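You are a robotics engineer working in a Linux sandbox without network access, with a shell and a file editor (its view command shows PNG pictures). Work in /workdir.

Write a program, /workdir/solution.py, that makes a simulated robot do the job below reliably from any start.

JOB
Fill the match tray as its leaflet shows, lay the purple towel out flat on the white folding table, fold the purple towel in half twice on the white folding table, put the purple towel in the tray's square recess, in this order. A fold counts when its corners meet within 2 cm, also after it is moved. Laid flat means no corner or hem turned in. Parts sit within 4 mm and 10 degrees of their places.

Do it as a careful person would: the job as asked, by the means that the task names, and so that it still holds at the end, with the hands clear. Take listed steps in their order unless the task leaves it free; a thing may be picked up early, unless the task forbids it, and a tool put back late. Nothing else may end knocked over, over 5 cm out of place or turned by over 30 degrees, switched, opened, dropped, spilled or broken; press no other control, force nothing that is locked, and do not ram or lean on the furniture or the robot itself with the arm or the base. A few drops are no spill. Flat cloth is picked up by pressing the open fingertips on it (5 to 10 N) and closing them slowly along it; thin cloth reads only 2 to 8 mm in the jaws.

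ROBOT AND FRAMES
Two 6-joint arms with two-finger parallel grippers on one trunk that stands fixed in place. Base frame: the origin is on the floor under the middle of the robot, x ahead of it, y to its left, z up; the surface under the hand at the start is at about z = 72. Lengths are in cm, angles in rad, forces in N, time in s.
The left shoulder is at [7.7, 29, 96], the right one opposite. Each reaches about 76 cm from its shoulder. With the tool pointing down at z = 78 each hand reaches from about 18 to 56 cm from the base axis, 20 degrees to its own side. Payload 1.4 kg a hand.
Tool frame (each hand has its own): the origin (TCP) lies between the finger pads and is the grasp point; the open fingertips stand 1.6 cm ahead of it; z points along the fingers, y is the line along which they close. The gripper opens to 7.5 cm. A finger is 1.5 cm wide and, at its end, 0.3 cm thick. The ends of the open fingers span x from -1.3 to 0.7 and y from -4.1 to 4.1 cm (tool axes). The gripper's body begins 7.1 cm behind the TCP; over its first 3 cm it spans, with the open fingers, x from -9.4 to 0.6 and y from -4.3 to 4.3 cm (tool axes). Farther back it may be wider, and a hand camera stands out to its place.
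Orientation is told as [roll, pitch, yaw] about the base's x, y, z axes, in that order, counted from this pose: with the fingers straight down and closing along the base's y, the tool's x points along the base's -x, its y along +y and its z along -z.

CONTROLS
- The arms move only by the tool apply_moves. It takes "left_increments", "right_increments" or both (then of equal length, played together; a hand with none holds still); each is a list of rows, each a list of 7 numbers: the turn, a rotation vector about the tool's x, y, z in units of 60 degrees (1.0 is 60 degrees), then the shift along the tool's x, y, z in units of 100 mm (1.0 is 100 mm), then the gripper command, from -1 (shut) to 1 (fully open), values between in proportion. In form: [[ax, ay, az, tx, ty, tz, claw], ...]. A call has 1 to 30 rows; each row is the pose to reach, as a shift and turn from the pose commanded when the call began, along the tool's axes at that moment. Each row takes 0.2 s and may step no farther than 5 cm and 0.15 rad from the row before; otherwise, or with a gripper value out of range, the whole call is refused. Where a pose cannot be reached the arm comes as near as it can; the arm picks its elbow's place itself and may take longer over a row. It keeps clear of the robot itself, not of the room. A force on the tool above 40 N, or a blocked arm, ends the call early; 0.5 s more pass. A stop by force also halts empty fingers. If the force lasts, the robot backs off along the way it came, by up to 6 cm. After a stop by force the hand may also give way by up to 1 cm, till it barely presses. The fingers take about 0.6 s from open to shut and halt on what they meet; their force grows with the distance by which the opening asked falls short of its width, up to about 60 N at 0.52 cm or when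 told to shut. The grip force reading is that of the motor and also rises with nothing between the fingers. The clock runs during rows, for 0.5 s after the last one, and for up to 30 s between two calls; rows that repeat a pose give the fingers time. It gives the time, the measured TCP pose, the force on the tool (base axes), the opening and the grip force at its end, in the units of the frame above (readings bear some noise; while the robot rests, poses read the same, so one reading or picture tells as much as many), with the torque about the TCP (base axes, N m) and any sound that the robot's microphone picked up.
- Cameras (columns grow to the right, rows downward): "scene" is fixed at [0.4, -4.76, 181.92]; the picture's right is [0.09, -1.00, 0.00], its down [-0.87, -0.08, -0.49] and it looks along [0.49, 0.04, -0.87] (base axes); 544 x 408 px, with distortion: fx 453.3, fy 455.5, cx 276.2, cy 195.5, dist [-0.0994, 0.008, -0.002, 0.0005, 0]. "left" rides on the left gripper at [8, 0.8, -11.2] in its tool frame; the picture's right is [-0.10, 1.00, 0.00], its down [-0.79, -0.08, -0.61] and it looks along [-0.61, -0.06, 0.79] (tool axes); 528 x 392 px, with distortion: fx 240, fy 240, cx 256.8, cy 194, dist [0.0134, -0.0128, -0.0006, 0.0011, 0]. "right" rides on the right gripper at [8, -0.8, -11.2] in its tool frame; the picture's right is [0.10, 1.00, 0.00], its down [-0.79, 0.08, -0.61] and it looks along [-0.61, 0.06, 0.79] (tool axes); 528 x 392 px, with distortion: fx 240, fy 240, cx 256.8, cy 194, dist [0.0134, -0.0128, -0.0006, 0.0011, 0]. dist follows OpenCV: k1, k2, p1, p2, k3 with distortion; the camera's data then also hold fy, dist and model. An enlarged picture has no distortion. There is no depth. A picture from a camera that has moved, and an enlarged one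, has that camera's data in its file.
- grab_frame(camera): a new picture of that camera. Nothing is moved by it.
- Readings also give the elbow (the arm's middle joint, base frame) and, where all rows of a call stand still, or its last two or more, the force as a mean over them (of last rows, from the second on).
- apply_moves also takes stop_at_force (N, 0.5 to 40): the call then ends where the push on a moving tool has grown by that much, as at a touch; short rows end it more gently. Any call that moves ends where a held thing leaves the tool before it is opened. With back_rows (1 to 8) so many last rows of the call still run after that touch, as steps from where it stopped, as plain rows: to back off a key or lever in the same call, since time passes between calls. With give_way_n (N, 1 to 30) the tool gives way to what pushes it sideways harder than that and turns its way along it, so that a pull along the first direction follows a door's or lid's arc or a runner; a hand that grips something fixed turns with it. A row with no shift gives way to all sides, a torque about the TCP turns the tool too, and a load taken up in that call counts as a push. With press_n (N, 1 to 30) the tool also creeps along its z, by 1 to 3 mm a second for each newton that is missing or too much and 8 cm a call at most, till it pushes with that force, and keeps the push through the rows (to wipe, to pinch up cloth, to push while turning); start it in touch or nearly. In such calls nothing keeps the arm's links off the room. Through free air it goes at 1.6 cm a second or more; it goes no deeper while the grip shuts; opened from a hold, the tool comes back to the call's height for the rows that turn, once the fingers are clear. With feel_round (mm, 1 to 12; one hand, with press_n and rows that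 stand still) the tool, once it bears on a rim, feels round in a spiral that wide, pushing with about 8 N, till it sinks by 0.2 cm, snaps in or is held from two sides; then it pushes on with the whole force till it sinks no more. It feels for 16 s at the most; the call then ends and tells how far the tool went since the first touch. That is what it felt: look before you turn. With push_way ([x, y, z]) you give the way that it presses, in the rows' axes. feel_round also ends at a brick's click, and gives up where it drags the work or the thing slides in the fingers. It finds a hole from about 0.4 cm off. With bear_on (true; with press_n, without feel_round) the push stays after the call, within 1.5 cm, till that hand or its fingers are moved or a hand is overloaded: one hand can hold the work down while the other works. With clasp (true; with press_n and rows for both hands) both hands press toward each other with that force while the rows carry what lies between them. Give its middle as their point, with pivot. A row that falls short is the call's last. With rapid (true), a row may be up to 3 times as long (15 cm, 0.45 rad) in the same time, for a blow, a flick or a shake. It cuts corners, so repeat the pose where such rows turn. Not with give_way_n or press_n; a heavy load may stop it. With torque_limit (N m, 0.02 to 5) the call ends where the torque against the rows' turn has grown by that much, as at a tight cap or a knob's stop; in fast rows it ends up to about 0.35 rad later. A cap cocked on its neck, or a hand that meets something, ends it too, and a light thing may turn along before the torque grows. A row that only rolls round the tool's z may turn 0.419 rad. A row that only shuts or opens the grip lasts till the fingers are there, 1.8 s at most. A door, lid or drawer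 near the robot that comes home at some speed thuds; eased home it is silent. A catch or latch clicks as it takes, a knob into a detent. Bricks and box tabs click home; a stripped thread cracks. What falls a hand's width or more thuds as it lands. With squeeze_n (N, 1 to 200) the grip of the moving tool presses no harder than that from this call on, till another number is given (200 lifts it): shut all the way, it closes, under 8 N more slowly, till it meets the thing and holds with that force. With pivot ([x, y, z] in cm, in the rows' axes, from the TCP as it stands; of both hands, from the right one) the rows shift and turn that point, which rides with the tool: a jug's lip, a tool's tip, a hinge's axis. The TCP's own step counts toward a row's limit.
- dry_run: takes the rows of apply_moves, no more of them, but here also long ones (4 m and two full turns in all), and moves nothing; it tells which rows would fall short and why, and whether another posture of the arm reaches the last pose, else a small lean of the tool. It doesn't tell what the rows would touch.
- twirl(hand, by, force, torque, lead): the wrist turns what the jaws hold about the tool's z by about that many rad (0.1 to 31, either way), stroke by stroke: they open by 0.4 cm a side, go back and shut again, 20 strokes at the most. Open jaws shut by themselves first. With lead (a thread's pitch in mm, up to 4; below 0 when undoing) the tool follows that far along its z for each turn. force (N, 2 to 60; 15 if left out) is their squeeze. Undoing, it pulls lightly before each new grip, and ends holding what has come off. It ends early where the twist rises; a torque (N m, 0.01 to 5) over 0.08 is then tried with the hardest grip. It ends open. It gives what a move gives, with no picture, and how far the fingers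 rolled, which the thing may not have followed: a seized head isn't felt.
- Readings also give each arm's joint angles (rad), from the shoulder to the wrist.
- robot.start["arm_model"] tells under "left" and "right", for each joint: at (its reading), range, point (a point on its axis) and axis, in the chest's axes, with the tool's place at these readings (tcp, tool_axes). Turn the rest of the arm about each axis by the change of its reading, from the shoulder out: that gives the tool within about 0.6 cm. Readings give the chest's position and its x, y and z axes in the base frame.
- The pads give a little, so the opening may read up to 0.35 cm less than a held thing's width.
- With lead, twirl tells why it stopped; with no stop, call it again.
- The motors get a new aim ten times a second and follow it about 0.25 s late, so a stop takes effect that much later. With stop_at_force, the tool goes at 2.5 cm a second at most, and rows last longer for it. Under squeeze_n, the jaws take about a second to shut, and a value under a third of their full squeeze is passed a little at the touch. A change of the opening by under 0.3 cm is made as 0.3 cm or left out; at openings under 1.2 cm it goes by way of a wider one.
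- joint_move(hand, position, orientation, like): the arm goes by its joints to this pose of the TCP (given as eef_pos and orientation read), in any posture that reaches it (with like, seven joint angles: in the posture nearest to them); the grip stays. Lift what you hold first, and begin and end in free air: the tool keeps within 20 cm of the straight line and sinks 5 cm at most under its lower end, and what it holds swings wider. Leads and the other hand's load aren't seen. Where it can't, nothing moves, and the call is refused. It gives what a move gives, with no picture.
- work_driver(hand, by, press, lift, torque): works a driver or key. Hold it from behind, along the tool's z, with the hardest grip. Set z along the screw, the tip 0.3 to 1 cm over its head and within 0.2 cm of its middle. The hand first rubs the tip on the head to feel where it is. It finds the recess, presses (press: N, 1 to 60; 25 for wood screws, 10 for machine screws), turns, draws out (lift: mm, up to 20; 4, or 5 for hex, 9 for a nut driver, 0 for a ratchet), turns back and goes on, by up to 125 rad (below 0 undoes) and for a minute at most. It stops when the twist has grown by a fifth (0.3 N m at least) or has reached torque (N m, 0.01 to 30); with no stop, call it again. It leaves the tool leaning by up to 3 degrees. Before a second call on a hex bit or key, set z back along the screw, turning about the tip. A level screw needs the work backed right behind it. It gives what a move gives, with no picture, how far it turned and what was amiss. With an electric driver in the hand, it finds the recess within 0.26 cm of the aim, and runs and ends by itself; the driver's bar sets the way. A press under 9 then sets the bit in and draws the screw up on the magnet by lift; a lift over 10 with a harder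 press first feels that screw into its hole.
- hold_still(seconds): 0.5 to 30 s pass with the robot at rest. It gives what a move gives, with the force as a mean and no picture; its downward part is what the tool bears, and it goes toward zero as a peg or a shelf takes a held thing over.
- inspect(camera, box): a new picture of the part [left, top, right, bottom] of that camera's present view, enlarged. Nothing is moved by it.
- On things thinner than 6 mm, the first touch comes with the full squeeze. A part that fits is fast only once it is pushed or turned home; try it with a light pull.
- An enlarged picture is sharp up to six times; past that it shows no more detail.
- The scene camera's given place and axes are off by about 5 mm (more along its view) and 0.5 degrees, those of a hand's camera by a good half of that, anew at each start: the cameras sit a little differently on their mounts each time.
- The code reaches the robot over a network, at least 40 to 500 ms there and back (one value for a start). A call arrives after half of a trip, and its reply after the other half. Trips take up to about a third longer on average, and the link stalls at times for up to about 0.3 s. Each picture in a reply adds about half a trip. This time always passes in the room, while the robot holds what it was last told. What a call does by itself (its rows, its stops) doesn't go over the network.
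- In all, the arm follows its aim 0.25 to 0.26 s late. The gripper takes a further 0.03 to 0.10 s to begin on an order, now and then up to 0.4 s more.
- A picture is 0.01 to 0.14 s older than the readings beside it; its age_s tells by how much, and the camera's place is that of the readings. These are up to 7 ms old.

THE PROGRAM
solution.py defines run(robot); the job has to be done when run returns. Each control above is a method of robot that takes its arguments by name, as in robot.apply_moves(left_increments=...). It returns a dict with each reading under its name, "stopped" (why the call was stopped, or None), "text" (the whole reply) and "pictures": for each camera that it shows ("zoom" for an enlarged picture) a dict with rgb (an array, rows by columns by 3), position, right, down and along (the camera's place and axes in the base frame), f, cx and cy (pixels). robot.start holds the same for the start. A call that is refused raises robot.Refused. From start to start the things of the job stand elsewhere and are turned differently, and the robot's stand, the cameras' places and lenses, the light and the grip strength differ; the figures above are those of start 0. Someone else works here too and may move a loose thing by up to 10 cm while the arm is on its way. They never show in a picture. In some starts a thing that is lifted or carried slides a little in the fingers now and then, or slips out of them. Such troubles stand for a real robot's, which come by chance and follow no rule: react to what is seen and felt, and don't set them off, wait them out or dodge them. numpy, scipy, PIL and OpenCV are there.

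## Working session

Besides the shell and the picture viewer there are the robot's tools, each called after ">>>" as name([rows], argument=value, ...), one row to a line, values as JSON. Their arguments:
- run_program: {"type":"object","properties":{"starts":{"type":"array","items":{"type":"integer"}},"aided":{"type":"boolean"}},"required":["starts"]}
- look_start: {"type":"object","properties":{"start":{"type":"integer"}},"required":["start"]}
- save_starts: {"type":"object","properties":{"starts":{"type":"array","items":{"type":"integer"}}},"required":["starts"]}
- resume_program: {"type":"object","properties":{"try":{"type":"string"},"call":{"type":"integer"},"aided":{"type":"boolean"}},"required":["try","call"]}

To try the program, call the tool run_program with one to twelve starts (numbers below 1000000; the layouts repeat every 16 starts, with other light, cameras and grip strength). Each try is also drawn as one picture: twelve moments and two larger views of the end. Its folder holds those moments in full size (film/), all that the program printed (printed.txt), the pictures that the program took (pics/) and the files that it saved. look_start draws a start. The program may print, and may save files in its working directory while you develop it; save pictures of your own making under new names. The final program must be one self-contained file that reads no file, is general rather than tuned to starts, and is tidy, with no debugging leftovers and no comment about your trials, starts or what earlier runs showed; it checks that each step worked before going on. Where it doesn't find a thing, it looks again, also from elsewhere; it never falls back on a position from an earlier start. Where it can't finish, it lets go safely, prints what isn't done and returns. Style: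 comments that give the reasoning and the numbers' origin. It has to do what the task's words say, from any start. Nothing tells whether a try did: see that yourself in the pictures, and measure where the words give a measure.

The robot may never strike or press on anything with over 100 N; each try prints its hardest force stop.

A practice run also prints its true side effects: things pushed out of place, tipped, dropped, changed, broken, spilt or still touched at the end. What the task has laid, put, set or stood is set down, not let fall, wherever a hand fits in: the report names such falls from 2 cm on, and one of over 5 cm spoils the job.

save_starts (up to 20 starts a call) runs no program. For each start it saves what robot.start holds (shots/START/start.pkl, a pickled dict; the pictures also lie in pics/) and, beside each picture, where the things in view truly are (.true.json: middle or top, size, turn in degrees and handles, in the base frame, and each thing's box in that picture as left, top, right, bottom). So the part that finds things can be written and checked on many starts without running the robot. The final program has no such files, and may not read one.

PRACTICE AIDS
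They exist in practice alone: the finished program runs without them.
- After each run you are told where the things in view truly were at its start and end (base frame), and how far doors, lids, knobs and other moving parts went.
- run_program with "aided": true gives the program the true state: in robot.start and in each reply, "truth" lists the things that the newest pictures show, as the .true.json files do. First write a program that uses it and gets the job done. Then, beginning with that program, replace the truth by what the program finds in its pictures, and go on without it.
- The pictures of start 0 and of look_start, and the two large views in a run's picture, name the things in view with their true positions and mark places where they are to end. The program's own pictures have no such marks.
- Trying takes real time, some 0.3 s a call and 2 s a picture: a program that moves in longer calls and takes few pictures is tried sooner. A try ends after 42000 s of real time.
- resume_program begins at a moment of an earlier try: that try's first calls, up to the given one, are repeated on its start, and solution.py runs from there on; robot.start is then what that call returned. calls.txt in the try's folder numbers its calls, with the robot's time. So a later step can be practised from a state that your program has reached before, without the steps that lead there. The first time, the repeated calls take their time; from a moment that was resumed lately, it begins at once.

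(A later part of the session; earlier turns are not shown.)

```bash
cd /workdir; cat src/10_base.py src/20_rig.py
```

```text
"""Fill the match tray, lay the towel flat, fold it twice and put it in the tray's recess.

Lengths are in cm and angles in rad, in the base frame. The program first calibrates both arms and all three
cameras on the empty tray. After that it finds every thing afresh before it touches it, and looks at the result
of every step.
"""
import copy
import functools
import heapq
import itertools
import math

import cv2
import numpy as np
from scipy.ndimage import gaussian_filter1d, minimum_filter1d
from scipy.optimize import least_squares
from scipy.spatial.distance import cdist
from scipy.spatial.transform import Rotation

TABLE = 72.0                        # height of the table top, as the task gives it
UP = np.array([0.0, 0.0, 1.0])
DOWN = np.diag([-1.0, 1.0, -1.0])   # the tool's axes with the fingers straight down
SIDES = ('left', 'right')
DEG = math.pi / 180


class Trouble(Exception):
    """A step did not work out; the text says which."""


# ---------------------------------------------------------------------------------------------------- geometry

def norm(v):
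    return float(np.linalg.norm(v))


def unit(v):
    return np.asarray(v, float) / max(norm(v), 1e-9)


def wrap(angle, period=2 * math.pi):
    return (angle + period / 2) % period - period / 2


def rot(vector):
    return cv2.Rodrigues(np.array(vector, float))[0]


def rotvec(matrix):
    return Rotation.from_matrix(matrix).as_rotvec()


def at(point, z):
    """The point moved to the height z."""
    return np.array([point[0], point[1], z], float)


def heading(v):
    return math.atan2(v[1], v[0])


def toward(angle):
    return np.array([math.cos(angle), math.sin(angle), 0.0])


def attitude(yaw, tilt=0.0):
    """Tool axes with the jaws level, the fingers leaning by tilt from straight down toward the heading yaw."""
    return rot([0, 0, yaw]) @ rot([0, -tilt, 0]) @ DOWN


def hand_yaw(R):
    return heading(R[:, 1]) - math.pi / 2


# -------------------------------------------------------------------------------------------------- kinematics
# The lengths and ranges are those of robot.start["arm_model"], put into closed form: turret, shoulder, elbow,
# wrist pitch, wrist swing and roll. The TCP lies HAND_OFFSET beside the roll axis.

SHOULDER = {'left': np.array([6.0, 30.0, 96.0]), 'right': np.array([6.0, -30.0, 96.0])}
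TURRET, UPPER, FORE, FORE_BEND, WRIST, HAND, HAND_OFFSET = 2.0, 26.4, 25.23, 0.2403, 7.4, 16.63, 4.4
LIMITS = np.array([[-2.5, 2.5], [-1.535, 2.059], [0.035, 3.054], [-1.535, 1.535], [-1.535, 1.535], [-2.059, 2.059]])


def solve(side, p, R):
    """The joint angles for a tool pose, and how far the arm is stretched (1 is straight)."""
    x, z = R[:, 0], R[:, 2]
    w = p - HAND_OFFSET * x - HAND * z - SHOULDER[side]
    turret = math.atan2(w[1], w[0])
    c, s = math.cos(turret), math.sin(turret)
    pitch = math.atan2(z[0] * c + z[1] * s, z[2]) % (2 * math.pi)
    swing = math.asin(max(-1.0, min(1.0, z[1] * c - z[0] * s)))
    r = w[0] * c + w[1] * s - TURRET - WRIST * math.sin(pitch)
    h = w[2] - WRIST * math.cos(pitch)
    d = math.hypot(r, h)
    bend = math.acos(max(-1.0, min(1.0, (d * d - UPPER ** 2 - FORE ** 2) / (2 * UPPER * FORE))))
    shoulder = math.atan2(r, h) - math.atan2(FORE * math.sin(bend), UPPER + FORE * math.cos(bend))
    elbow = bend + FORE_BEND
    axis = np.array([c * math.cos(pitch), s * math.cos(pitch), -math.sin(pitch)])
    roll = math.atan2(-(axis @ R[:, 1]), axis @ x)
    return np.array([turret, shoulder, elbow, wrap(pitch - shoulder - elbow), swing, roll]), d / (UPPER + FORE)


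def skeleton(side, q):
    """Shoulder, elbow, wrist, the root of the hand and the TCP as points, and the tool's axes."""
    out = toward(q[0])
    points = [SHOULDER[side] + TURRET * out]
    for length, angle in (UPPER, q[1]), (FORE, q[1] + q[2] - FORE_BEND), (WRIST, q[1] + q[2] + q[3]):
        points.append(points[-1] + length * (out * math.sin(angle) + UP * math.cos(angle)))
    R = rot([0, 0, q[0]]) @ rot([0, q[1] + q[2] + q[3], 0]) @ rot([-q[4], 0, 0]) @ rot([0, 0, q[5]])
    return np.array(points + [points[-1] + HAND * R[:, 2] + HAND_OFFSET * R[:, 0]]), R


def forward(side, q):
    points, R = skeleton(side, q)
    return points[-1], R


def ease(t):
    return 0.3 * t + 0.7 * t * t * (3 - 2 * t)


def glide(start, end, step=3.0, rows=1):
    """Rows (place, axes, opening) along the straight line between two such poses, eased at both ends.

    step is the mean travel in a row of 0.2 s; the ease makes the fastest row 1.35 times as long.
    """
    turn = rotvec(start[1].T @ end[1])
    n = max(rows, math.ceil(norm(end[0] - start[0]) / step), math.ceil(norm(turn) / min(0.095, step / 15)))
    return [(start[0] + t * (end[0] - start[0]), start[1] @ rot(t * turn), start[2] + t * (end[2] - start[2]))
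            for t in ease(np.arange(1, n + 1) / n)]


# ---------------------------------------------------------------------------------------------------- pictures

def table_white(rgb):
    """The colour of the white table in a picture, which is the largest bright grey thing in it."""
    pixels = rgb.reshape(-1, 3).astype(np.float32)
    low, high = pixels.min(1), pixels.max(1)
    return np.median(pixels[(low >= np.percentile(low, 80)) & (high - low < 0.3 * high)], 0)


def sample(image, pixels, outside=0.0):
    """The image's values at pixel positions of any shape."""
    flat = np.asarray(pixels, np.float32).reshape(-1, 2)
    count = len(flat)
    grid = np.resize(flat, (count // 1000 + 1, 1000, 2))    # remap takes no more than 32767 columns
    values = cv2.remap(image, grid[..., 0], grid[..., 1], cv2.INTER_LINEAR, borderValue=(outside,) * 3)
    return values.reshape((-1,) + image.shape[2:])[:count].reshape(np.shape(pixels)[:-1] + image.shape[2:])


def ramp(values, low, high):
    return np.clip((values - low) / (high - low), 0, 1)


class View:
    """A picture, scaled so that the table is white (1, 1, 1), with the place c and the axes R of its camera."""

    def __init__(self, picture, white):
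        self.rgb = picture['rgb'].astype(np.float32) / white
        self.size = np.array(self.rgb.shape[1::-1])
        self.c = np.array(picture['position'], float)
        u, _, v = np.linalg.svd(np.array([picture['right'], picture['down'], picture['along']], float).T)
        self.R = u @ v
        self.f = float(picture['f'])
        self.K = np.array([[self.f, 0, picture['cx']], [0, picture.get('fy', self.f), picture['cy']], [0, 0, 1.0]])
        self.dist = np.array(picture.get('dist', np.zeros(5)), float)
        self.smooth = cv2.GaussianBlur(self.rgb, (0, 0), 0.7)
        self.hsv = cv2.cvtColor(self.smooth, cv2.COLOR_RGB2HSV)
        self.hidden = np.zeros(self.rgb.shape[:2], np.uint8)    # where the robot itself is in the way

    def moved(self, change):
        """The same picture, its camera turned by change[:3] and shifted by change[3:]."""
        other = copy.copy(self)
        other.R, other.c = rot(change[:3]) @ self.R, self.c + change[3:6]
        return other

    def project(self, points):
        q = (np.asarray(points, float) - self.c) @ self.R
        depth = np.maximum(q[..., 2], 0.5)
        x, y = q[..., 0] / depth, q[..., 1] / depth
        if self.dist.any():
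            k1, k2, p1, p2, k3 = self.dist
            r2 = np.minimum(x * x + y * y, 2.2)     # outside the picture the lens polynomial folds back
            g = 1 + r2 * (k1 + r2 * (k2 + r2 * k3))
            x, y = x * g + 2 * p1 * x * y + p2 * (r2 + 2 * x * x), y * g + p1 * (r2 + 2 * y * y) + 2 * p2 * x * y
        return np.stack([self.K[0, 0] * x + self.K[0, 2], self.K[1, 1] * y + self.K[1, 2]], -1)

    def rays(self, pixels):
        pixels = np.asarray(pixels, float)
        flat = cv2.undistortPoints(pixels.reshape(-1, 1, 2).copy(), self.K, self.dist)[:, 0]
        rays = np.c_[flat, np.ones(len(flat))] @ self.R.T
        return (rays / np.linalg.norm(rays, axis=1, keepdims=True)).reshape(pixels.shape[:-1] + (3,))

    def on_plane(self, pixels, z):
        rays = self.rays(pixels)
        return self.c + rays * ((z - self.c[2]) / np.minimum(rays[..., 2], -1e-3))[..., None]

    def shows(self, pixels, margin=3):
        return ((pixels >= margin) & (pixels <= self.size - 1 - margin)).all(-1)

    def scale(self, point):
        """Pixels per cm at a point."""
        return self.f / max((np.asarray(point) - self.c) @ self.R[:, 2], 1.0)

    def tint(self, hue, spread, saturation, value=0.15):
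        """0 to 1 for each pixel: its hue is within spread of hue (degrees), and it is that vivid and bright."""
        h, s, v = cv2.split(self.hsv)
        return (ramp(abs(wrap(h - hue, 360)), spread + 2, spread - 2) * ramp(s, saturation - 0.06, saturation + 0.06)
                * ramp(v, value - 0.04, value + 0.04)).astype(np.float32)


class Chart:
    """A square grid on a level plane, to look at pictures from straight above. Rows go along x, columns along y."""

    def __init__(self, low, high, cell):
        self.low, self.cell = np.array(low[:2], float), cell
        axes = [np.arange(low[i], high[i], cell) for i in (0, 1)]
        self.xy = np.stack(np.meshgrid(*axes, indexing='ij'), -1)

    def draw(self, view, image, z, outside=0.0):
        return sample(image, view.project(np.dstack([self.xy, np.full(self.xy.shape[:2], z)])), outside)

    def pixels(self, points):
        return ((np.asarray(points)[..., :2] - self.low) / self.cell)[..., ::-1]

    def places(self, pixels):
        return np.asarray(pixels, float)[..., ::-1] * self.cell + self.low


# ------------------------------------------------------------------------------------------------------ the rig

OPEN = 7.5
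# Friction holds a joint until its command leads the reading by this much, going down and going up
# (measured with small steps of each joint; the values are kept up to date as the arm moves).
DEAD_BAND = np.array([[-4.5, -16.0, -9.0, -9.0, -9.0, -6.0], [4.5, 11.5, 7.0, 8.0, 9.0, 6.0]]) / 1000
STIFFNESS = np.array([60.0, 61.0, 60.0, 19.0, 19.0, 19.0])     # N m per rad of lead, from pressing on the table
# Against its readings each arm's mount is pitched up, and its joints sag by as much. The readings are true at one
# pose, with the fingers down and this far from the shoulder. All three were measured with pictures and touches.
MOUNT, SAG, TRUE_AT = rot([0, -1.4 * DEG, 0]), np.array([0, 1.25, 0.4, -0.4, 0, 0]) * DEG, np.array([34.0, 0.0, -2.0])
# The outline of an open finger in the tool's axes, measured on enlarged side views of the gripper:
# z, the least and the greatest x, and the thickness there.
FINGER = np.array([[1.6, -0.45, 0.65, 0.3], [-1.0, -2.9, 0.7, 0.8], [-3.0, -4.8, 0.75, 1.5], [-4.2, -6.3, 0.8, 1.9],
                   [-5.3, -9.5, 0.8, 2.2], [-6.3, -9.5, 0.8, 2.3]])
TIP = FINGER[0, 0]


def finger_corners(opening, sign):
    return np.array([[x, sign * (opening / 2 + y), z] for z, x0, x1, thick in FINGER for x in (x0, x1)
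                     for y in (0, thick)])


class Arm:
    """One arm. Its poses are true ones: the readings plus the joint offsets and the shift found by calibration."""

    def __init__(self, side, start):
        self.side = side
        self.trim(SAG, 0.0)
        self.band = DEAD_BAND.copy()
        self.opening = OPEN
        self.take(start)
        self.picture = start['pictures'][side]
        self.white = table_white(self.picture['rgb'])
        view = View(self.picture, self.white)
        p, R = self.command = forward(side, self.read)
        self.eye, self.eye_axes = self.given_eye = (view.c - p) @ R, R.T @ view.R
        self.command_known = False

    def take(self, reply):
        """Keeps a reply's readings. The tool's pose has more digits than the joint angles, so they come from it."""
        R = Rotation.from_euler('xyz', reply[self.side + '_orientation']).as_matrix() @ DOWN
        self.read = solve(self.side, np.array(reply[self.side + '_eef_pos'], float), R)[0]
        self.gap = float(reply[self.side + '_finger_gap'])
        self.force = np.array(reply.get(self.side + '_mean force', reply[self.side + '_ft_force']), float)

    def trim(self, offset, error):
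        """Sets the joints' offsets, and the shift that leaves only this error where the readings are true."""
        home = SHOULDER[self.side] + TRUE_AT
        self.offset = offset
        self.shift = home + error - MOUNT @ forward(self.side, solve(self.side, home, DOWN)[0] + offset)[0]

    def skeleton(self, read):
        points, R = skeleton(self.side, read + self.offset)
        return points @ MOUNT.T + self.shift, MOUNT @ R

    def pose_at(self, read):
        points, R = self.skeleton(read)
        return points[-1], R

    def joints(self, p, R):
        """What the joints read at a true pose, and how far the arm is stretched there."""
        q, stretch = solve(self.side, (p - self.shift) @ MOUNT, MOUNT.T @ R)
        return q - self.offset, stretch

    @property
    def pose(self):
        return (*self.pose_at(self.read), self.opening)

    def slack(self, p, R):
        """How far (rad) a pose is from the nearest joint limit or from the straight arm; below 0 it is out of reach."""
        q, stretch = self.joints(p, R)
        return min((q - LIMITS[:, 0]).min(), (LIMITS[:, 1] - q).min(), (0.995 - stretch) * 8)

    def eased(self, p, R):
        """The axes R, with the fingers leaning outward as much more as the wrist's range and the arm's length need."""
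        for _ in range(25):
            q, stretch = self.joints(p, R)
            excess = max((q[3] - LIMITS[3, 1] + 0.03) / 3, (stretch - 0.993) * 2)
            if excess < 3e-4:
                break
            R = rot(min(excess, 0.1) * toward(q[0] - math.pi / 2)) @ R
        return R

    def pushing(self, p, R, force):
        """The pose to ask for so that the tool, stopped at (p, R), pushes with this force. The joints are springs."""
        q = self.joints(p, R)[0]
        levers = np.array([self.pose_at(q + 1e-4 * joint)[0] - self.pose_at(q)[0] for joint in np.eye(6)]) / 1e-2
        return self.pose_at(q + levers @ force / STIFFNESS)

    def path(self, *stops, step=3.0, rows=1):
        """Rows from the present pose through the stops, each (place, axes) or (place, axes, opening)."""
        result = [self.pose]
        for stop in stops:
            result += glide(result[-1], (np.asarray(stop[0], float), *stop[1:], result[-1][2])[:3], step, rows)
        return result[1:]

    def swing(self, p, R, opening=None, start=None):
        """Rows to a pose with all joints turning evenly, for long ways through free air."""
        start = start or self.pose
        q0, q1 = (self.joints(place, self.eased(place, axes))[0] for place, axes in (start[:2], (p, R)))
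        coarse = [self.pose_at(q0 + t * (q1 - q0)) for t in np.linspace(0, 1, 7)]
        n = math.ceil(sum(max(norm(b[0] - a[0]) / 3.4, norm(rotvec(a[1].T @ b[1])) / 0.1)
                          for a, b in zip(coarse, coarse[1:]))) + 1
        poses = [self.pose_at(q0 + ease(t) * (q1 - q0)) for t in np.arange(1, n + 1) / n]
        floor = min(start[0][2], p[2])
        return [(at(place, max(place[2], floor)), axes, start[2] if opening is None else opening) for place, axes in poses]

    def commands(self, rows):
        """The poses to command for these rows: each joint leads by its dead band in the way that it turns."""
        low, high = self.band
        lead = np.clip(solve(self.side, *self.command)[0] - self.read, low, high)
        before, result = self.read, []
        for p, R, opening in rows:
            q = self.joints(p, self.eased(p, R))[0]
            lead = np.clip(lead + (q - before) / 0.003 * (high - low), low, high)
            result.append((*forward(self.side, np.clip(q + lead, *(0.995 * LIMITS.T))), opening))
            before = q
        return result

    def learn(self, before):
        """After a free move, what a joint still lags behind its command is the edge of its dead band."""
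        lead = solve(self.side, *self.command)[0] - self.read
        for j, moved in enumerate(self.read - before):
            edge = int(moved > 0)
            if 0.003 < abs(moved) < 0.12 and abs(lead[j] - self.band[edge, j]) < 0.008:
                self.band[edge, j] += 0.35 * (lead[j] - self.band[edge, j])

    def camera(self, p, R, view=None):
        """A view (by default a blank one) with its camera where it is when the tool has this pose."""
        view = copy.copy(view or View(self.picture, self.white))
        view.c, view.R = p + R @ self.eye, R @ self.eye_axes
        return view

    def finger_mask(self, view, grow=0.15):
        """Where the fingers and the gripper's body cover a picture of this hand, with a margin of grow cm."""
        mask = np.zeros(view.rgb.shape[:2], np.uint8)
        local = self.camera(np.zeros(3), np.eye(3), view)
        body = np.array(list(itertools.product((-9.5, 0.9), (-6.5, 6.5), (-6.0, -9.0))))
        pieces = [finger_corners(self.gap, sign)[i:i + 8] for sign in (-1, 1) for i in range(0, 20, 4)]
        for corners in pieces + [body]:
            cv2.fillConvexPoly(mask, cv2.convexHull(np.round(local.project(corners)).astype(np.int32)), 1)
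        size = 2 * round(grow * local.scale(np.zeros(3))) + 1
        return cv2.dilate(mask, np.ones((size, size), np.uint8))


class Rig:
    """The robot: two arms and three cameras."""

    def __init__(self, robot):
        self.robot = robot
        self.arms = {side: Arm(side, robot.start) for side in SIDES}
        picture = robot.start['pictures']['scene']
        self.white = table_white(picture['rgb'])
        self.scene = View(picture, self.white)

    def take(self, reply):
        for arm in self.arms.values():
            arm.take(reply)
        return reply

    def move(self, paths, touching=False, **options):
        """Plays the rows of one or both arms, {arm: rows}. Returns why it stopped early, or None."""
        count = max(len(rows) for rows in paths.values())
        tracks = {arm: [(*arm.command, arm.opening)] + arm.commands(rows + rows[-1:] * (count - len(rows)))
                  for arm, rows in paths.items()}
        i = 1
        while i < len(next(iter(tracks.values()))):
            # The lead can make a row longer than the 5 cm and 0.15 rad allowed; such rows are halved.
            if any(norm(t[i][0] - t[i - 1][0]) > 4.9 or norm(rotvec(t[i][1].T @ t[i - 1][1])) > 0.135
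                   for t in tracks.values()):
                for track in tracks.values():
                    track.insert(i, halfway(track[i - 1], track[i]))
            else:
                i += 1
        before = {arm: arm.read for arm in paths}
        done = 1
        while done < i:
            # A call ends after 30 rows, or at 1.4 rad from its start, where turn vectors begin to overstate a step.
            end = done + 1
            while end < min(i, done + 30) and all(norm(rotvec(t[done - 1][1].T @ t[end][1])) < 1.4
                                                  for t in tracks.values()):
                end += 1
            stopped = self.play({arm: track[done:end] for arm, track in tracks.items()}, touching, options)
            if stopped:
                return stopped
            done = end
        if not touching:
            for arm in paths:
                arm.learn(before[arm])
        return None

    def play(self, tracks, touching, options):
        for arm, track in tracks.items():
            p0, R0 = arm.command
            options = {**options, arm.side + '_increments': [
                [*map(float, rotvec(R0.T @ R) / (60 * DEG)), *map(float, (p - p0) @ R0 / 10),
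                 float(np.clip(2 * opening / OPEN - 1, -1, 1))] for p, R, opening in track]}
        stopped = self.take(self.robot.apply_moves(**options))['stopped']
        for arm, track in tracks.items():
            arm.command, arm.opening = track[-1][:2], track[-1][2]
            if not touching and abs(solve(arm.side, *arm.command)[0] - arm.read).max() > 0.08:
                stopped = stopped or 'fell short'
        for arm in tracks:
            if stopped:
                # The robot has changed the commanded pose by itself; it lies near the reading.
                arm.command, arm.command_known = forward(arm.side, arm.read + arm.band.mean(0)), False
        return stopped

    def renew(self, arm):
        """Makes the commanded pose known exactly, by commanding the present one outright. For free air only."""
        if not arm.command_known:
            p, R = forward(arm.side, arm.read)
            angles = Rotation.from_matrix(R @ DOWN).as_euler('xyz')
            try:
                self.take(self.robot.joint_move(hand=arm.side, position=p.tolist(), orientation=angles.tolist()))
            except self.robot.Refused:
                return
            arm.command, arm.command_known = (p, R), True

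    def settle(self, arm, p, R, within=0.15, tries=2):
        """Trims the last millimetres that friction has left."""
        for _ in range(tries):
            now = arm.pose
            if norm(now[0] - p) < within and norm(rotvec(now[1].T @ R)) < 0.02:
                break
            self.move({arm: arm.path((p, R), step=0.6, rows=2)})

    def look(self, arm=None, around=None, margin=0.0):
        """A new picture of a hand's camera, or of the scene camera; enlarged around some points if they are given."""
        name = arm.side if arm else 'scene'
        whole = arm.camera(*arm.pose[:2]) if arm else self.scene
        box = None
        if around is not None:
            pixels = np.clip(whole.project(np.reshape(around, (-1, 3))), 0, whole.size)
            grow = margin * whole.scale(np.reshape(around, (-1, 3)).mean(0))
            # Enlarging adds detail up to six times; the box gets the picture's own shape and stays inside it.
            half = max(((np.ptp(pixels, axis=0) / 2 + grow) / whole.size).max(), 0.5 / 6) * whole.size
            if half[0] < 0.42 * whole.size[0]:
                middle = np.clip((pixels.min(0) + pixels.max(0)) / 2, half, whole.size - half)
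                box = [int(round(value)) for value in (*(middle - half), *(middle + half))]
        if box:
            picture = self.robot.inspect(camera=name, box=box)['pictures']['zoom']
        else:
            picture = self.robot.grab_frame(camera=name)['pictures'][name]
        view = View(picture, arm.white if arm else self.white)
        if arm:
            # An arm may still be settling when its move has ended, so the picture's own reading counts.
            R = view.R @ arm.given_eye[1].T
            arm.read = solve(arm.side, view.c - R @ arm.given_eye[0], R)[0]
            whole = arm.camera(*arm.pose[:2], view)
        view.c, view.R = whole.c, whole.R
        view.hidden = arm.finger_mask(view) if arm else self.arms_mask(view)
        return view

    def arms_mask(self, view, postures=None):
        """Where the arms cover a scene picture, drawn as rows of balls that hold links, motors and hand cameras."""
        mask = np.zeros(view.rgb.shape[:2], np.uint8)
        for arm, read in (postures or {arm: arm.read for arm in self.arms.values()}).items():
            points, R = arm.skeleton(read)
            tcp = points[-1]
            links = [(points[0] - 10 * UP, points[0], 4.5), (points[0], points[1], 5.0), (points[1], points[2], 6.0),
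                     (points[2], points[3], 6.0), (points[3], tcp + R @ [-4.4, 0, -8], 4.0),
                     (tcp + R @ [-4.4, 0, -5], tcp + R @ [-4.4, 0, -8], 7.0), (tcp + R @ [0, 4, 1], tcp + R @ [0, -4, 1], 1.5),
                     (tcp + R @ [-4.4, 0, -12.5], tcp + R @ [8.8, 0, -12.1], 2.0)]
            for a, b, radius in links:
                beads = np.linspace(a, b, 2 + int(2 * norm(b - a) / radius))
                for bead, pixel in zip(beads, np.clip(view.project(beads), -9000, 9000).astype(int).tolist()):
                    if unit(bead - view.c) @ view.R[:, 2] > 0.4:
                        cv2.circle(mask, pixel, int(min(radius * view.scale(bead), 2000)) + 1, 1, -1)
        return mask

    def park(self, *arms, clear=None):
        """Swings arms out to their own sides; given points, to where they hide the least of the ground between them."""
        paths = {}
        for arm in arms:
            yaws = np.array([70, 40, 5, 120] if clear is not None else [70]) * DEG * (1 if arm.side == 'left' else -1)
            poses = [(at(SHOULDER[arm.side] + 26 * toward(yaw), 97.0), attitude(yaw, 10 * DEG)) for yaw in yaws]
            if clear is not None:
                ground = np.zeros(self.scene.rgb.shape[:2], np.uint8)
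                cv2.fillConvexPoly(ground, cv2.convexHull(self.scene.project(clear).astype(np.int32)), 1)
                poses.sort(key=lambda pose: round(
                    20 * (ground & self.arms_mask(self.scene, {arm: arm.joints(*pose)[0]})).sum()
                    / max(ground.sum(), 1)))
            if norm(poses[0][0] - arm.pose[0]) > 2:
                paths[arm] = self.over(arm, *poses[0])
        if paths:
            self.move(in_turns(paths)[1])

    def over(self, arm, p, R, opening=None, height=85.0):
        """Rows that rise to a height above everything on the table, swing across and come straight down to a pose."""
        def aloft(place, axes):
            stops = [place + max(0.0, height - place[2]) * way_up(axes)]
            if stops[0][0] < 32 and stops[0][2] < 92:
                stops.append(np.array([32, *stops[0][1:]]))     # the hand turns only where it can't meet the shelf
            return stops

        start, p = arm.pose, np.asarray(p, float)
        if norm((p - start[0])[:2]) < 3 and norm(rotvec(R.T @ start[1])) < 0.2:
            return arm.path((p, R, start[2] if opening is None else opening))
        rows = arm.path(*[(stop, start[1]) for stop in aloft(*start[:2]) if norm(stop - start[0]) > 1])
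        *down, top = [p] + [stop for stop in aloft(p, R) if norm(stop - p) > 0.5]
        rows += arm.swing(top, R, opening, rows[-1] if rows else None)
        for stop in reversed(down):
            rows += glide(rows[-1], (stop, R, rows[-1][2]), 2.5, 2)
        return rows

    def go(self, arm, p, R, opening=None, height=85.0):
        """Takes one arm to a pose by way of free air, after parking the other one."""
        self.park(*(other for other in self.arms.values() if other is not arm))
        self.renew(arm)
        return self.move({arm: self.over(arm, p, R, opening, height)})

    def grip(self, openings, rows=1, **options):
        """Moves only the fingers, {arm: opening}."""
        return self.play({arm: [(*arm.command, opening)] * rows for arm, opening in openings.items()}, True, options)


def way_up(R):
    """The step for each cm of rise: straight up, but out from under the shelf if the fingers lean toward the robot."""
    return np.array([max(0.0, R[0, 2] / R[2, 2]), 0.0, 1.0])


def halfway(a, b):
    return (a[0] + b[0]) / 2, a[1] @ rot(rotvec(a[1].T @ b[1]) / 2), b[2]
```

```bash
cd /workdir; cat src/60_outline.py src/90_main.py src/dev2.py; cat tmp/xv.sh; echo ------; cat tmp/x7.py; echo -----; cat tmp/x8.py; echo -----; cat tmp/x6.py; cat build.sh
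```

```text
# ---------------------------------------------------------------------------------------------- seeing the towel

TOWEL, LAYER = 25.8, 0.55   # the towel's side and thickness, measured in pictures


def cross(a, b):
    return a[..., 0] * b[..., 1] - a[..., 1] * b[..., 0]


def line_through(points):
    """The best line through points in the plane: its middle, its way from first to last, and their scatter about it."""
    middle = points.mean(0)
    _, spread, axes = np.linalg.svd(points - middle, full_matrices=False)
    return middle, axes[0] * np.sign(axes[0] @ (points[-1] - points[0])), spread[1] / math.sqrt(len(points))


def square_about(middle, half, yaw=0.0, count=2):
    """A grid of count by count points that fills a level square."""
    shares = np.linspace(-half, half, count)
    return middle + np.array([(x, y, 0) for x in shares for y in shares]) @ rot([0, 0, yaw]).T


def towel_middle(view):
    """The middle of the largest purple patch in a picture, as a list of one point or of none."""
    chart = Chart((10, -70), (85, 80), 0.5)
    mask = (chart.draw(view, purple(view), TABLE + 1.0) > 0.5).astype(np.uint8)
    blobs = cv2.findContours(mask, cv2.RETR_EXTERNAL, cv2.CHAIN_APPROX_SIMPLE)[0]
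    area, middle = max(map(hull_area, blobs), key=lambda blob: blob[0], default=(0, None))
    return [at(chart.places(middle), TABLE)] if area * chart.cell ** 2 > 25 else []


class Outline:
    """The towel's footprint around middle: points 1 mm apart, counter-clockwise, and which of them are in plain sight."""

    def __init__(self, views, middle, half, layers=1):
        chart, self.ground, self.layers = Chart(middle - half, middle + half, 0.07), middle[2], layers
        cloth = unseen = 1.0
        # A place lies under the cloth if its foot and its top look purple in every picture that shows them.
        # That leaves out the cloth's sides, and much of what a heap hides behind itself.
        levels = self.ground + 0.05, self.ground + layers * LAYER
        for view in views:
            tint, hidden = purple(view), cv2.dilate(view.hidden, np.ones((5, 5), np.uint8)).astype(np.float32)
            blind = np.maximum(*(chart.draw(view, hidden, z, 1.0) for z in levels))
            cloth = np.minimum(cloth, np.maximum(blind, np.minimum(*(chart.draw(view, tint, z) for z in levels))))
            unseen = np.minimum(unseen, blind)
        unseen[[0, -1]] = unseen[:, [0, -1]] = 1
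        mask = ((cloth > 0.5) & (unseen < 0.5)).astype(np.uint8)
        contours = cv2.findContours(mask, cv2.RETR_EXTERNAL, cv2.CHAIN_APPROX_NONE)[0]
        contour = max(contours, key=cv2.contourArea, default=np.zeros((1, 1, 2), np.int32))
        rough = gaussian_filter1d(chart.places(contour[:, 0]), 1.0, axis=0, mode='wrap')
        way = np.r_[0, np.linalg.norm(np.diff(rough, axis=0), axis=1).cumsum()]
        self.points = np.array([np.interp(np.arange(0, way[-1] + 0.05, 0.1), way, k) for k in rough.T]).T
        self.seen = sample(cv2.dilate(unseen, np.ones((5, 5), np.uint8)), chart.pixels(self.points)) == 0
        self.area, self.middle = cv2.contourArea(contour) * chart.cell ** 2, at(self.points.mean(0), self.ground)
        tangents = np.roll(self.points, -3, 0) - np.roll(self.points, 3, 0)
        self.normals = tangents[:, ::-1] * [1, -1] / np.maximum(np.linalg.norm(tangents, axis=1, keepdims=True), 1e-6)

    def rim(self, point, outward):
        """How far beyond a point lies the edge that faces outward; None if none is seen within 2.5 cm."""
        offsets = self.points - point[:2]
        beyond = offsets @ outward[:2]
        near = self.seen & (abs(cross(offsets, outward)) < 0.6) & (abs(beyond) < 2.5) & (self.normals @ outward[:2] > 0.7)
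        return float(np.median(beyond[near])) if near.sum() > 3 else None

    def locate(self, point, sides, aside=0.0):
        """Finds a corner or a place on a hem again near where it is expected, given which ways its edges face; or None.

        With aside, the first edge is measured that far from the corner, and the second may be out of sight.
        """
        for back in 3.0, 1.4:
            steps = []
            for side, distance in zip(sides, (aside or back, back)):
                steps.append(self.rim(point - distance * (sum(sides) - side), side))
                point = point + (steps[-1] or 0.0) * side
        return None if None in steps[:1 if aside else 2] else point

    def oblong(self):
        """The corners of the straight-sided figure that the towel makes, counter-clockwise; None if it makes none.

        A corner that is turned in by 2 cm each way leaves the figure's corner 1.4 cm outside the cloth.
        """
        if self.area < 80:
            return None
        box = cv2.boxPoints(cv2.minAreaRect(self.points.astype(np.float32))).astype(float)
        box = box[::int(np.sign(cross(box[1] - box[0], box[2] - box[1])))]
        lines = []
        for a, b in zip(box, np.roll(box, -1, 0)):
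            share = (self.points - a) @ (b - a) / norm(b - a) ** 2
            own = self.seen & (abs(share - 0.5) < 0.42) & (cross(self.normals, unit(b - a)) > 0.7)
            if own.sum() < 3 * norm(b - a):
                return None
            lines.append(line_through(self.points[own]))
        corners = np.array([a + u * cross(b - a, v) / cross(u, v)
                            for (a, u, _), (b, v, _) in zip(lines, lines[1:] + lines[:1])])
        self.missing = np.linalg.norm(self.points[:, None] - corners, axis=-1).min(0).max()
        self.wavy = max(line[2] for line in lines)
        # In a stack each layer has its own corners, which makes the figure less neat.
        neat = self.missing < 0.95 + 0.2 * self.layers and self.wavy < 0.33 + 0.07 * self.layers
        return np.c_[corners, np.full(4, self.ground)] if neat else None

    def tips(self):
        """Where the outline comes to a point, as {index: (likeness to one of the towel's corners, place, sides)}.

        Folds make such points too, but theirs are rounded, or are not square.
        """
        points, count, found = self.points, len(self.points), {}
        before, after = (np.roll(points, k, 0) - points for k in (9, -9))
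        angle = np.arctan2(cross(after, before), (after * before).sum(1)) % (2 * math.pi)
        for i in np.flatnonzero((angle == minimum_filter1d(angle, 25, mode='wrap')) & (angle < 150 * DEG)):
            legs = [(i + sign * np.arange(3, 17)) % count for sign in (1, -1)]
            if self.seen[np.r_[i, legs[0][:8], legs[1][:8]]].all():
                (a, u, bent_a), (b, v, bent_b) = (line_through(points[leg]) for leg in legs)
                blunt = norm(a + u * cross(b - a, v) / max(cross(u, v), 0.2) - points[i])
                askew = math.asin(np.clip(u @ v, -1, 1))
                likeness = math.exp(-(askew / (18 * DEG)) ** 2 - (blunt / 0.25) ** 2 - ((bent_a + bent_b) / 0.06) ** 2)
                found[i] = likeness, at(points[i], self.ground), [toward(heading(-u - v) + k * math.pi / 4) for k in (1, -1)]
        return found

    def hem(self, start, sense):
        """For how many points the outline runs straight from one of them, forward (sense 1) or backward (-1)."""
        run = self.points[(start + sense * np.arange(round(10 * TOWEL) + 15)) % len(self.points)] - self.points[start]
        # A hem that lies flat bows by 3 percent at most.
        return next((n - 5 for n in range(30, len(run), 5)
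                     if abs(cross(run[:n], unit(run[n]))).max() > 0.3 + 0.002 * n), len(run))


# ------------------------------------------------------------------------------------------------------ the job

STEPS = ('fill the tray', 'lay the towel flat', 'fold it in half', 'fold it in half again', 'put it in the recess')


def review(table):
    """Looks into the tray once more. A part that no picture shows in its seat counts as not seated again."""
    unseen = table.parts
    views = itertools.chain(*(table.views_of(table.tray.point(u, 0), 30, 16) for u in (10, 15)))
    while unseen and (view := next(views, None)):
        unseen = [part for part in unseen if not check_seated(table, view, part)]
    for part in unseen:
        part.centre, part.likeness = None, 0.0
    return not unseen


def run(robot):
    rig, towel, undone = Rig(robot), None, STEPS
    try:
        table = Table(rig, calibrate(rig))
        fill_tray(table)
        undone, towel = STEPS[1:], Towel(table)
        towel.work()
        undone, towel = STEPS[:1], None
        if not review(table):
            fill_tray(table)
        print('The job is done.')
    except (Trouble, robot.Refused) as trouble:
        if towel and towel.folds is not None:
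            undone = undone[towel.folds + 1:]
        print(f'Stopped, because {trouble}. Not done: {", ".join(undone)}.')
    rig.park(*rig.arms.values())


# ---- development hooks (logging only)
import pickle as _pk, time as _tm, os as _os, sys as _sys, traceback as _tb
np.set_printoptions(precision=2, suppress=True, linewidth=190)
class D:
    t0=_tm.time(); n=0; truth={}; rig=None; time=0; tag=''; f=None
START=int(_os.getcwd().rsplit('start',1)[-1]) if 'start' in _os.getcwd() else -1
def log(*a):
    if D.f is None: D.f=open('dev.txt','a',buffering=1)
    print('[%6.1f %4d p%d]'%(D.time,_tm.time()-D.t0,D.n),*[round(float(x),3) if isinstance(x,(float,np.floating)) else x for x in a],file=D.f)
class _Spy:
    def __init__(s,robot):
        s._r=robot; s.start=robot.start; s.Refused=robot.Refused; s._note(robot.start)
    def _note(s,r):
        D.time=r.get('time',D.time)
        for t in r.get('truth') or []: D.truth[t['name']]=t
        if r.get('stopped'): log('STOPPED',r['stopped'])
        D.last=r
        return r
    def __getattr__(s,k):
        f=getattr(s._r,k)
        return lambda **kw: s._note(f(**kw))
_init=Rig.__init__
def _i(self,robot):
    _init(self,_Spy(robot)); D.rig=self
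Rig.__init__=_i
_look=Rig.look
def _l(self,arm=None,*a,**k):
    v=_look(self,arm,*a,**k)
    _os.makedirs('v',exist_ok=True)
    white=arm.white if arm else self.white
    d={k:x for k,x in v.__dict__.items() if k not in('rgb','hsv','smooth','hidden')}
    d.update(png=cv2.imencode('.png',np.round(v.rgb*white).astype('u1'))[1],hid=cv2.imencode('.png',v.hidden)[1],white=white,cam=arm.side if arm else 'scene',
             tag=D.tag or _sys._getframe(1).f_code.co_name,truth=dict(D.truth),time=D.time,
             arms={s:dict(read=x.read,offset=x.offset,shift=x.shift,eye=x.eye,eye_axes=x.eye_axes,gap=x.gap,opening=x.opening,force=x.force) for s,x in self.arms.items()})
    _pk.dump(d,open('v/%03d.pkl'%D.n,'wb')); v.number=D.n; D.n+=1
    return v
Rig.look=_l
NAMES={'white ball':'white match ball','red ball':'red match ball','yellow ball':'yellow match ball','blue chalk':'blue match chalk','green chalk':'green match chalk','timer':'sand shot timer','pick':'capped tip pick','shaper':'round tip shaper'}
def spy(owner,name,fmt=None):
    f=owner[name] if isinstance(owner,dict) else getattr(owner,name)
    def g(*a,**k):
        try: r=f(*a,**k)
        except Exception as e:
            log(name,'RAISED',repr(e)); raise
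        try: log(name,*(fmt(r,*a,**k) if fmt else [r]))
        except IndexError: pass
        except Exception as e: log(name,"fmt error",repr(e))
        return r
    if isinstance(owner,dict): owner[name]=g
    else: setattr(owner,name,g)
G=globals()
spy(Tray,'fit',lambda r,s,v,*a:['q',r[1],'dc',r[0].c-v.c,'dR',rotvec(r[0].R@v.R.T)/DEG])
spy(G,'fingertips',lambda r,rig,arm:[arm.side,r and (r[2]-r[0].project(r[1])).ravel()/r[0].scale(r[1][0])])
spy(G,'adjust',lambda r,rig,*a:['tray',r.centre,r.yaw/DEG,*[(a.offset/DEG,a.shift,a.eye) for a in rig.arms.values()]])
def _terr(part,c):
    t=D.truth.get(NAMES[part.name]); return None if t is None or c is None else np.array(c)-t['centre']
spy(G,'plan',lambda r,t,p:[p.name,'cost',r[0],r[1].side,'take yaw/tilt',heading(-r[2][:,0])/DEG,math.asin(r[2][2,0]*-1)/DEG,'seat' if r[4] is None else r[4],'put',heading(-r[3][:,0])/DEG,math.asin(r[3][2,0]*-1)/DEG])
spy(G,'close_look',lambda r,t,a,p:[r,p.centre,'vs truth',_terr(p,p.centre)])
spy(G,'take_part',lambda r,t,a,p,R:[r and r[0],'gap',a.gap])
spy(G,'sight_seat',lambda r,t,a,p,h:['foot off',p.centre-p.height/2*p.axes[:,2]-r[0],'true',_trueoff(p)-p.height/2*(p.axes[:,2]-UP)-1.4*UP,'lean',p.axes[:2,2]/DEG])
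spy(G,'seat_in_pocket',lambda r,t,a,p,h,*k:[r,'foot z',(a.pose[0]+a.pose[1]@h[0])[2]-p.height/2-TRAY_TOP,'F',a.force])
_move=Rig.move
def _m(self,paths,*a,**k):
    r=_move(self,paths,*a,**k);f=_sys._getframe(1)
    if f.f_code.co_name=='push':
        L=f.f_back.f_locals;log('      push',np.array([L['low'],L['aside'],UP])@(L['where']()-L['mouth']),'F',np.array([L['low'],L['aside'],UP])@L['arm'].force)
    return r
Rig.move=_m
spy(G,'check_seated',lambda r,t,a,p:[r,'true off',_trueoff(p),D.truth.get(NAMES[p.name],{}).get('tilt')])
spy(Table,'search',lambda r,t,w:[[(p.name,round(p.likeness,2),None if p.centre is None else round(norm(_terr(p,p.centre)[:2]),1) if _terr(p,p.centre) is not None else '?') for p in w]])
def _trueoff(p):
    T=D.truth.get('wooden match tray');t=D.truth.get(NAMES[p.name])
    return None if not(T and t) else np.array(t['centre'])-p.seat(Tray(*T['centre'][:2],(T['yaw']+90)*DEG))
_play=Rig.play
def _p(self,tracks,touching,options):
    r=_play(self,tracks,touching,options)
    if r: log('PLAY STOP',r,[(a.side,a.pose[0],t[-1][0]) for a,t in tracks.items()])
    return r
Rig.play=_p
_pfit=Part.fit
def _pf(self,view,c,ax,*a):
    r=_pfit(self,view,c,ax,*a)
    if _sys._getframe(1).f_code.co_name not in('pale_sightings','<genexpr>'): log('   pfit',self.name,'q',r[2],'d',r[0]-c)
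    return r
Part.fit=_pf
#!/bin/bash
# usage: xv.sh file "assignments"
echo "SRC=(26,126,98);ASIDE_=0;FURTHER=0;ENDZ=1.3;BACK=1.0;HIGH=4.5;ROLL=58;ENDROLL=58;OUTUP=1.0;$2" > tmp/xp.py
./build.sh src/[1-9]0_*.py src/dev2.py tmp/hooks.py tmp/x0.py tmp/xp.py tmp/$1
------

def pk(label,arm=None,pic=False):
    if pic: D.tag=label;D.rig.look(arm,[own().mean(0),tip_of(arm)],4);D.tag=''
    else: D.rig.look(arm)
    o=own()[ORDER];log('RES',label.ljust(10),*(np.round(q-o[3]*[1,1,0]-[0,0,72.3],1) for q in o[:3]),'A',o[3],spread4(),*(['tip',tip_of(arm),'F',arm.force,'gap',arm.gap] if arm else []))
SHOTS=False
def experiment(robot):
    global ORDER
    w=revive(robot,*SRC);w.folds=2;rig=w.rig;arm=rig.arms['left']
    fig,_=w.see();ORDER=np.argsort(-own()[:,2]);pk('start')
    g=Grasp(fig.corners[-1,1],[fig.left,-fig.ahead],4,ASIDE_)
    R=max((attitude(heading(fig.ahead),t*DEG) for t in (0,6,12,18)),key=lambda R:min(0.3,arm.slack(*g.scooping(R,2.2,1.1)[:2])))
    log('tilt',tilt_of(R),arm.slack(*g.scooping(R,2.2,1.1)[:2]))
    approach(rig,{arm:(*g.pose(R,4.0,HOVER),4.0)})
    g=g.found_by(rig,arm)
    rig.move({arm:arm.path(*(g.scooping(R,-1.2,4.0,lift) for lift in (3.5,0.6)),step=1.6)})
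    p,rolled,_=g.scooping(R,-1.2,4.0)
    rig.move({arm:[(*arm.pushing(p,rolled,-force*UP),4.0) for force in (0,1.5,3)]},touching=True)
    touch=np.clip(arm.pose[0][2]-p[2],-0.4,0.4);pk('touch',arm,True)
    def go(rows): rig.move({arm:[(*arm.pushing(p,axes,-1.5*UP),op) for p,axes,op in rows]},True,squeeze_n=200)
    go([g.scooping(R,i,4.0,touch) for i in np.linspace(-1.2,DEEP-4*math.cos(SCOOP),9)]);pk('in .7',arm,True)
    rows=[(*g.scooping(R,DEEP-max(op,1.1)*math.cos(SCOOP),max(op,1.1),touch)[:2],op) for op in (*np.linspace(4.0,1.6,8)[1:],0,0,0)]
    go(rows[:4]);pk('half',arm,True)
    go(rows[4:]);pk('shut',arm,True)
    o,R0=tip_of(arm),arm.pose[1]
    R1=rot(ROLL*DEG*np.cross(g.inward,UP))@R
    follow(rig,lambda t:{arm:(o-9*t*g.inward+4*min(1,t*4)*UP,blend(R0,R1,t))},14);pk('dragged',arm,True)
    follow(rig,lambda t:{arm:(o-(9+2*t)*g.inward+(4-3.6*t)*UP,R1)},8);pk('down',arm,True)
    p,R,_=arm.pose;way=math.copysign(1,R[:,1]@g.inward)*R[:,1]
    rig.move({arm:[(p+(op-arm.gap)/2*way,R,op) for op in (1.5,2.0,2.5,3.0,3.0)]},touching=True);pk('open',arm,True)
    p=p+(3-.9)/2*way
    rig.move({arm:arm.path((p-(DEEP+1)*g.inward+OUTUP*UP,R,3.0),step=.6)},touching=True);pk('out',arm,True)
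    print('ok')
-----

def pk(label,arm=None,pic=False):
    if pic: D.tag=label;D.rig.look(arm,[own().mean(0),tip_of(arm)],4);D.tag=''
    else: D.rig.look(arm)
    o=own()[ORDER];log('RES',label.ljust(14),*(np.round(q-o[3]*[1,1,0]-[0,0,72.3],1) for q in o[:3]),'A',o[3],spread4(),*(['tip',tip_of(arm),'F',arm.force] if arm else []))
SHOTS=False
def experiment(robot):
    global ORDER
    w=revive(robot,*SRC);w.folds=2;rig=w.rig;arm=rig.arms['left']
    fig,_=w.see();ORDER=np.argsort(-own()[:,2]);pk('start')
    R=attitude(heading(fig.ahead),0)
    def spot(): return at(own()[ORDER[0]]+2*fig.ahead-2*fig.left,TABLE)
    approach(rig,{arm:(*tip_pose(arm,spot()+6*UP,R),0.)})
    for z,step in NUDGES:
        p=spot();step=step[0]*fig.ahead+step[1]*fig.left
        mv=lambda q,s=.5:rig.move(in_step({arm:(*tip_pose(arm,q,R),0.)},s),touching=True)
        mv(p+3.5*UP,1.5);trim(rig,{arm:(*tip_pose(arm,p+3.5*UP,R),0.)});mv(p+z*UP);pk('pressed %.1f'%z,arm)
        mv(p+z*UP+step,.25);pk('drag',arm,True)
        mv(at(tip_of(arm),TABLE+4));pk('up',arm)
    print('ok')
-----

def pk(label,arm=None,pic=False):
    if pic: D.tag=label;D.rig.look(arm,[own().mean(0),tip_of(arm)],6);D.tag=''
    else: D.rig.look(arm)
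    o=own()[ORDER];log('RES',label.ljust(10),*(np.round(q-o[3]*[1,1,0]-[0,0,72.3],1) for q in o[:3]),'A',o[3],spread4(),*(['tip',tip_of(arm),'F',arm.force,'gap',arm.gap] if arm else []))
SHOTS=False
def setup(robot):
    global ORDER
    w=revive(robot,*SRC);w.folds=2;rig=w.rig;arm=rig.arms['right']
    fig,_=w.see();ORDER=np.argsort(-own()[:,2]);pk('start')
    return w,rig,arm,fig
def experiment(robot):
    w,rig,arm,fig=setup(robot)
    start,end,first,last=w.plan_stow(arm,fig)
    turn=rot([0,0,w.table.tray.yaw-heading(fig.ahead)])
    if ASIDE_: start=Grasp(start.point,start.sides,4,ASIDE_);end=Grasp(end.point,end.sides,4,ASIDE_)
    end=end.shifted(-FURTHER*end.inward)
    scoop(rig,arm,start,first);pk('scooped',arm)
    origin,R0=tip_of(arm),arm.pose[1]
    roll=lambda g,R,a: rot(a*DEG*np.cross(g.inward,UP))@R
    goal=end.rim+2.8*end.inward+ENDZ*UP
    high=goal+BACK*end.inward;high[2]=TABLE+HIGH
    length=norm(high-origin)
    knots=np.array([origin,origin-length/4*start.inward,high+length/2*end.inward,high])
    def curve(t):
        place=np.array([(1-t)**3,3*t*(1-t)**2,3*t*t*(1-t),t**3])@knots
        gone=norm((place-origin)[:2])
        R=blend(blend(R0,roll(start,first,ROLL),ramp(gone,2,10)),roll(end,last,ROLL),ramp(t,.25,.75))
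        return {arm:(at(place,origin[2]+min(1,gone/(0.7*HIGH))*(high[2]-origin[2])),R)}
    for a,b,n in (0,.15,8),(.15,1.,30):
        follow(rig,curve,n,a,b);pk('t=%.2f'%b,arm,b==1)
    def down(t): return {arm:(at(high+(goal-high)*t*t,high[2]+t*(goal[2]-high[2])),blend(roll(end,last,ROLL),roll(end,last,ENDROLL),t))}
    for a,b in (0,.5),(.5,1.): follow(rig,down,5,a,b);pk('down %.2f'%b,arm,True)
    p,R,_=arm.pose;way=math.copysign(1,R[:,1]@end.inward)*R[:,1]
    # the lower finger stays, the upper one moves away
    rig.move({arm:[(p+(op-arm.gap)/2*way,R,op) for op in (1.5,2.0,2.5,3.0,3.0)]},touching=True);pk('open',arm)
    p=p+(3-.9)/2*way
    rig.move({arm:arm.path((p-4.0*end.inward+OUTUP*UP,R,3.0),step=.6)},touching=True);pk('out',arm)
    rig.move({arm:arm.path((p-4.5*end.inward+7*UP,R,3.0),step=1.5)});pk('up',arm,True)
    print('ok')
#!/bin/bash
# usage: build.sh files...
cat "$@" > /workdir/solution.py
```

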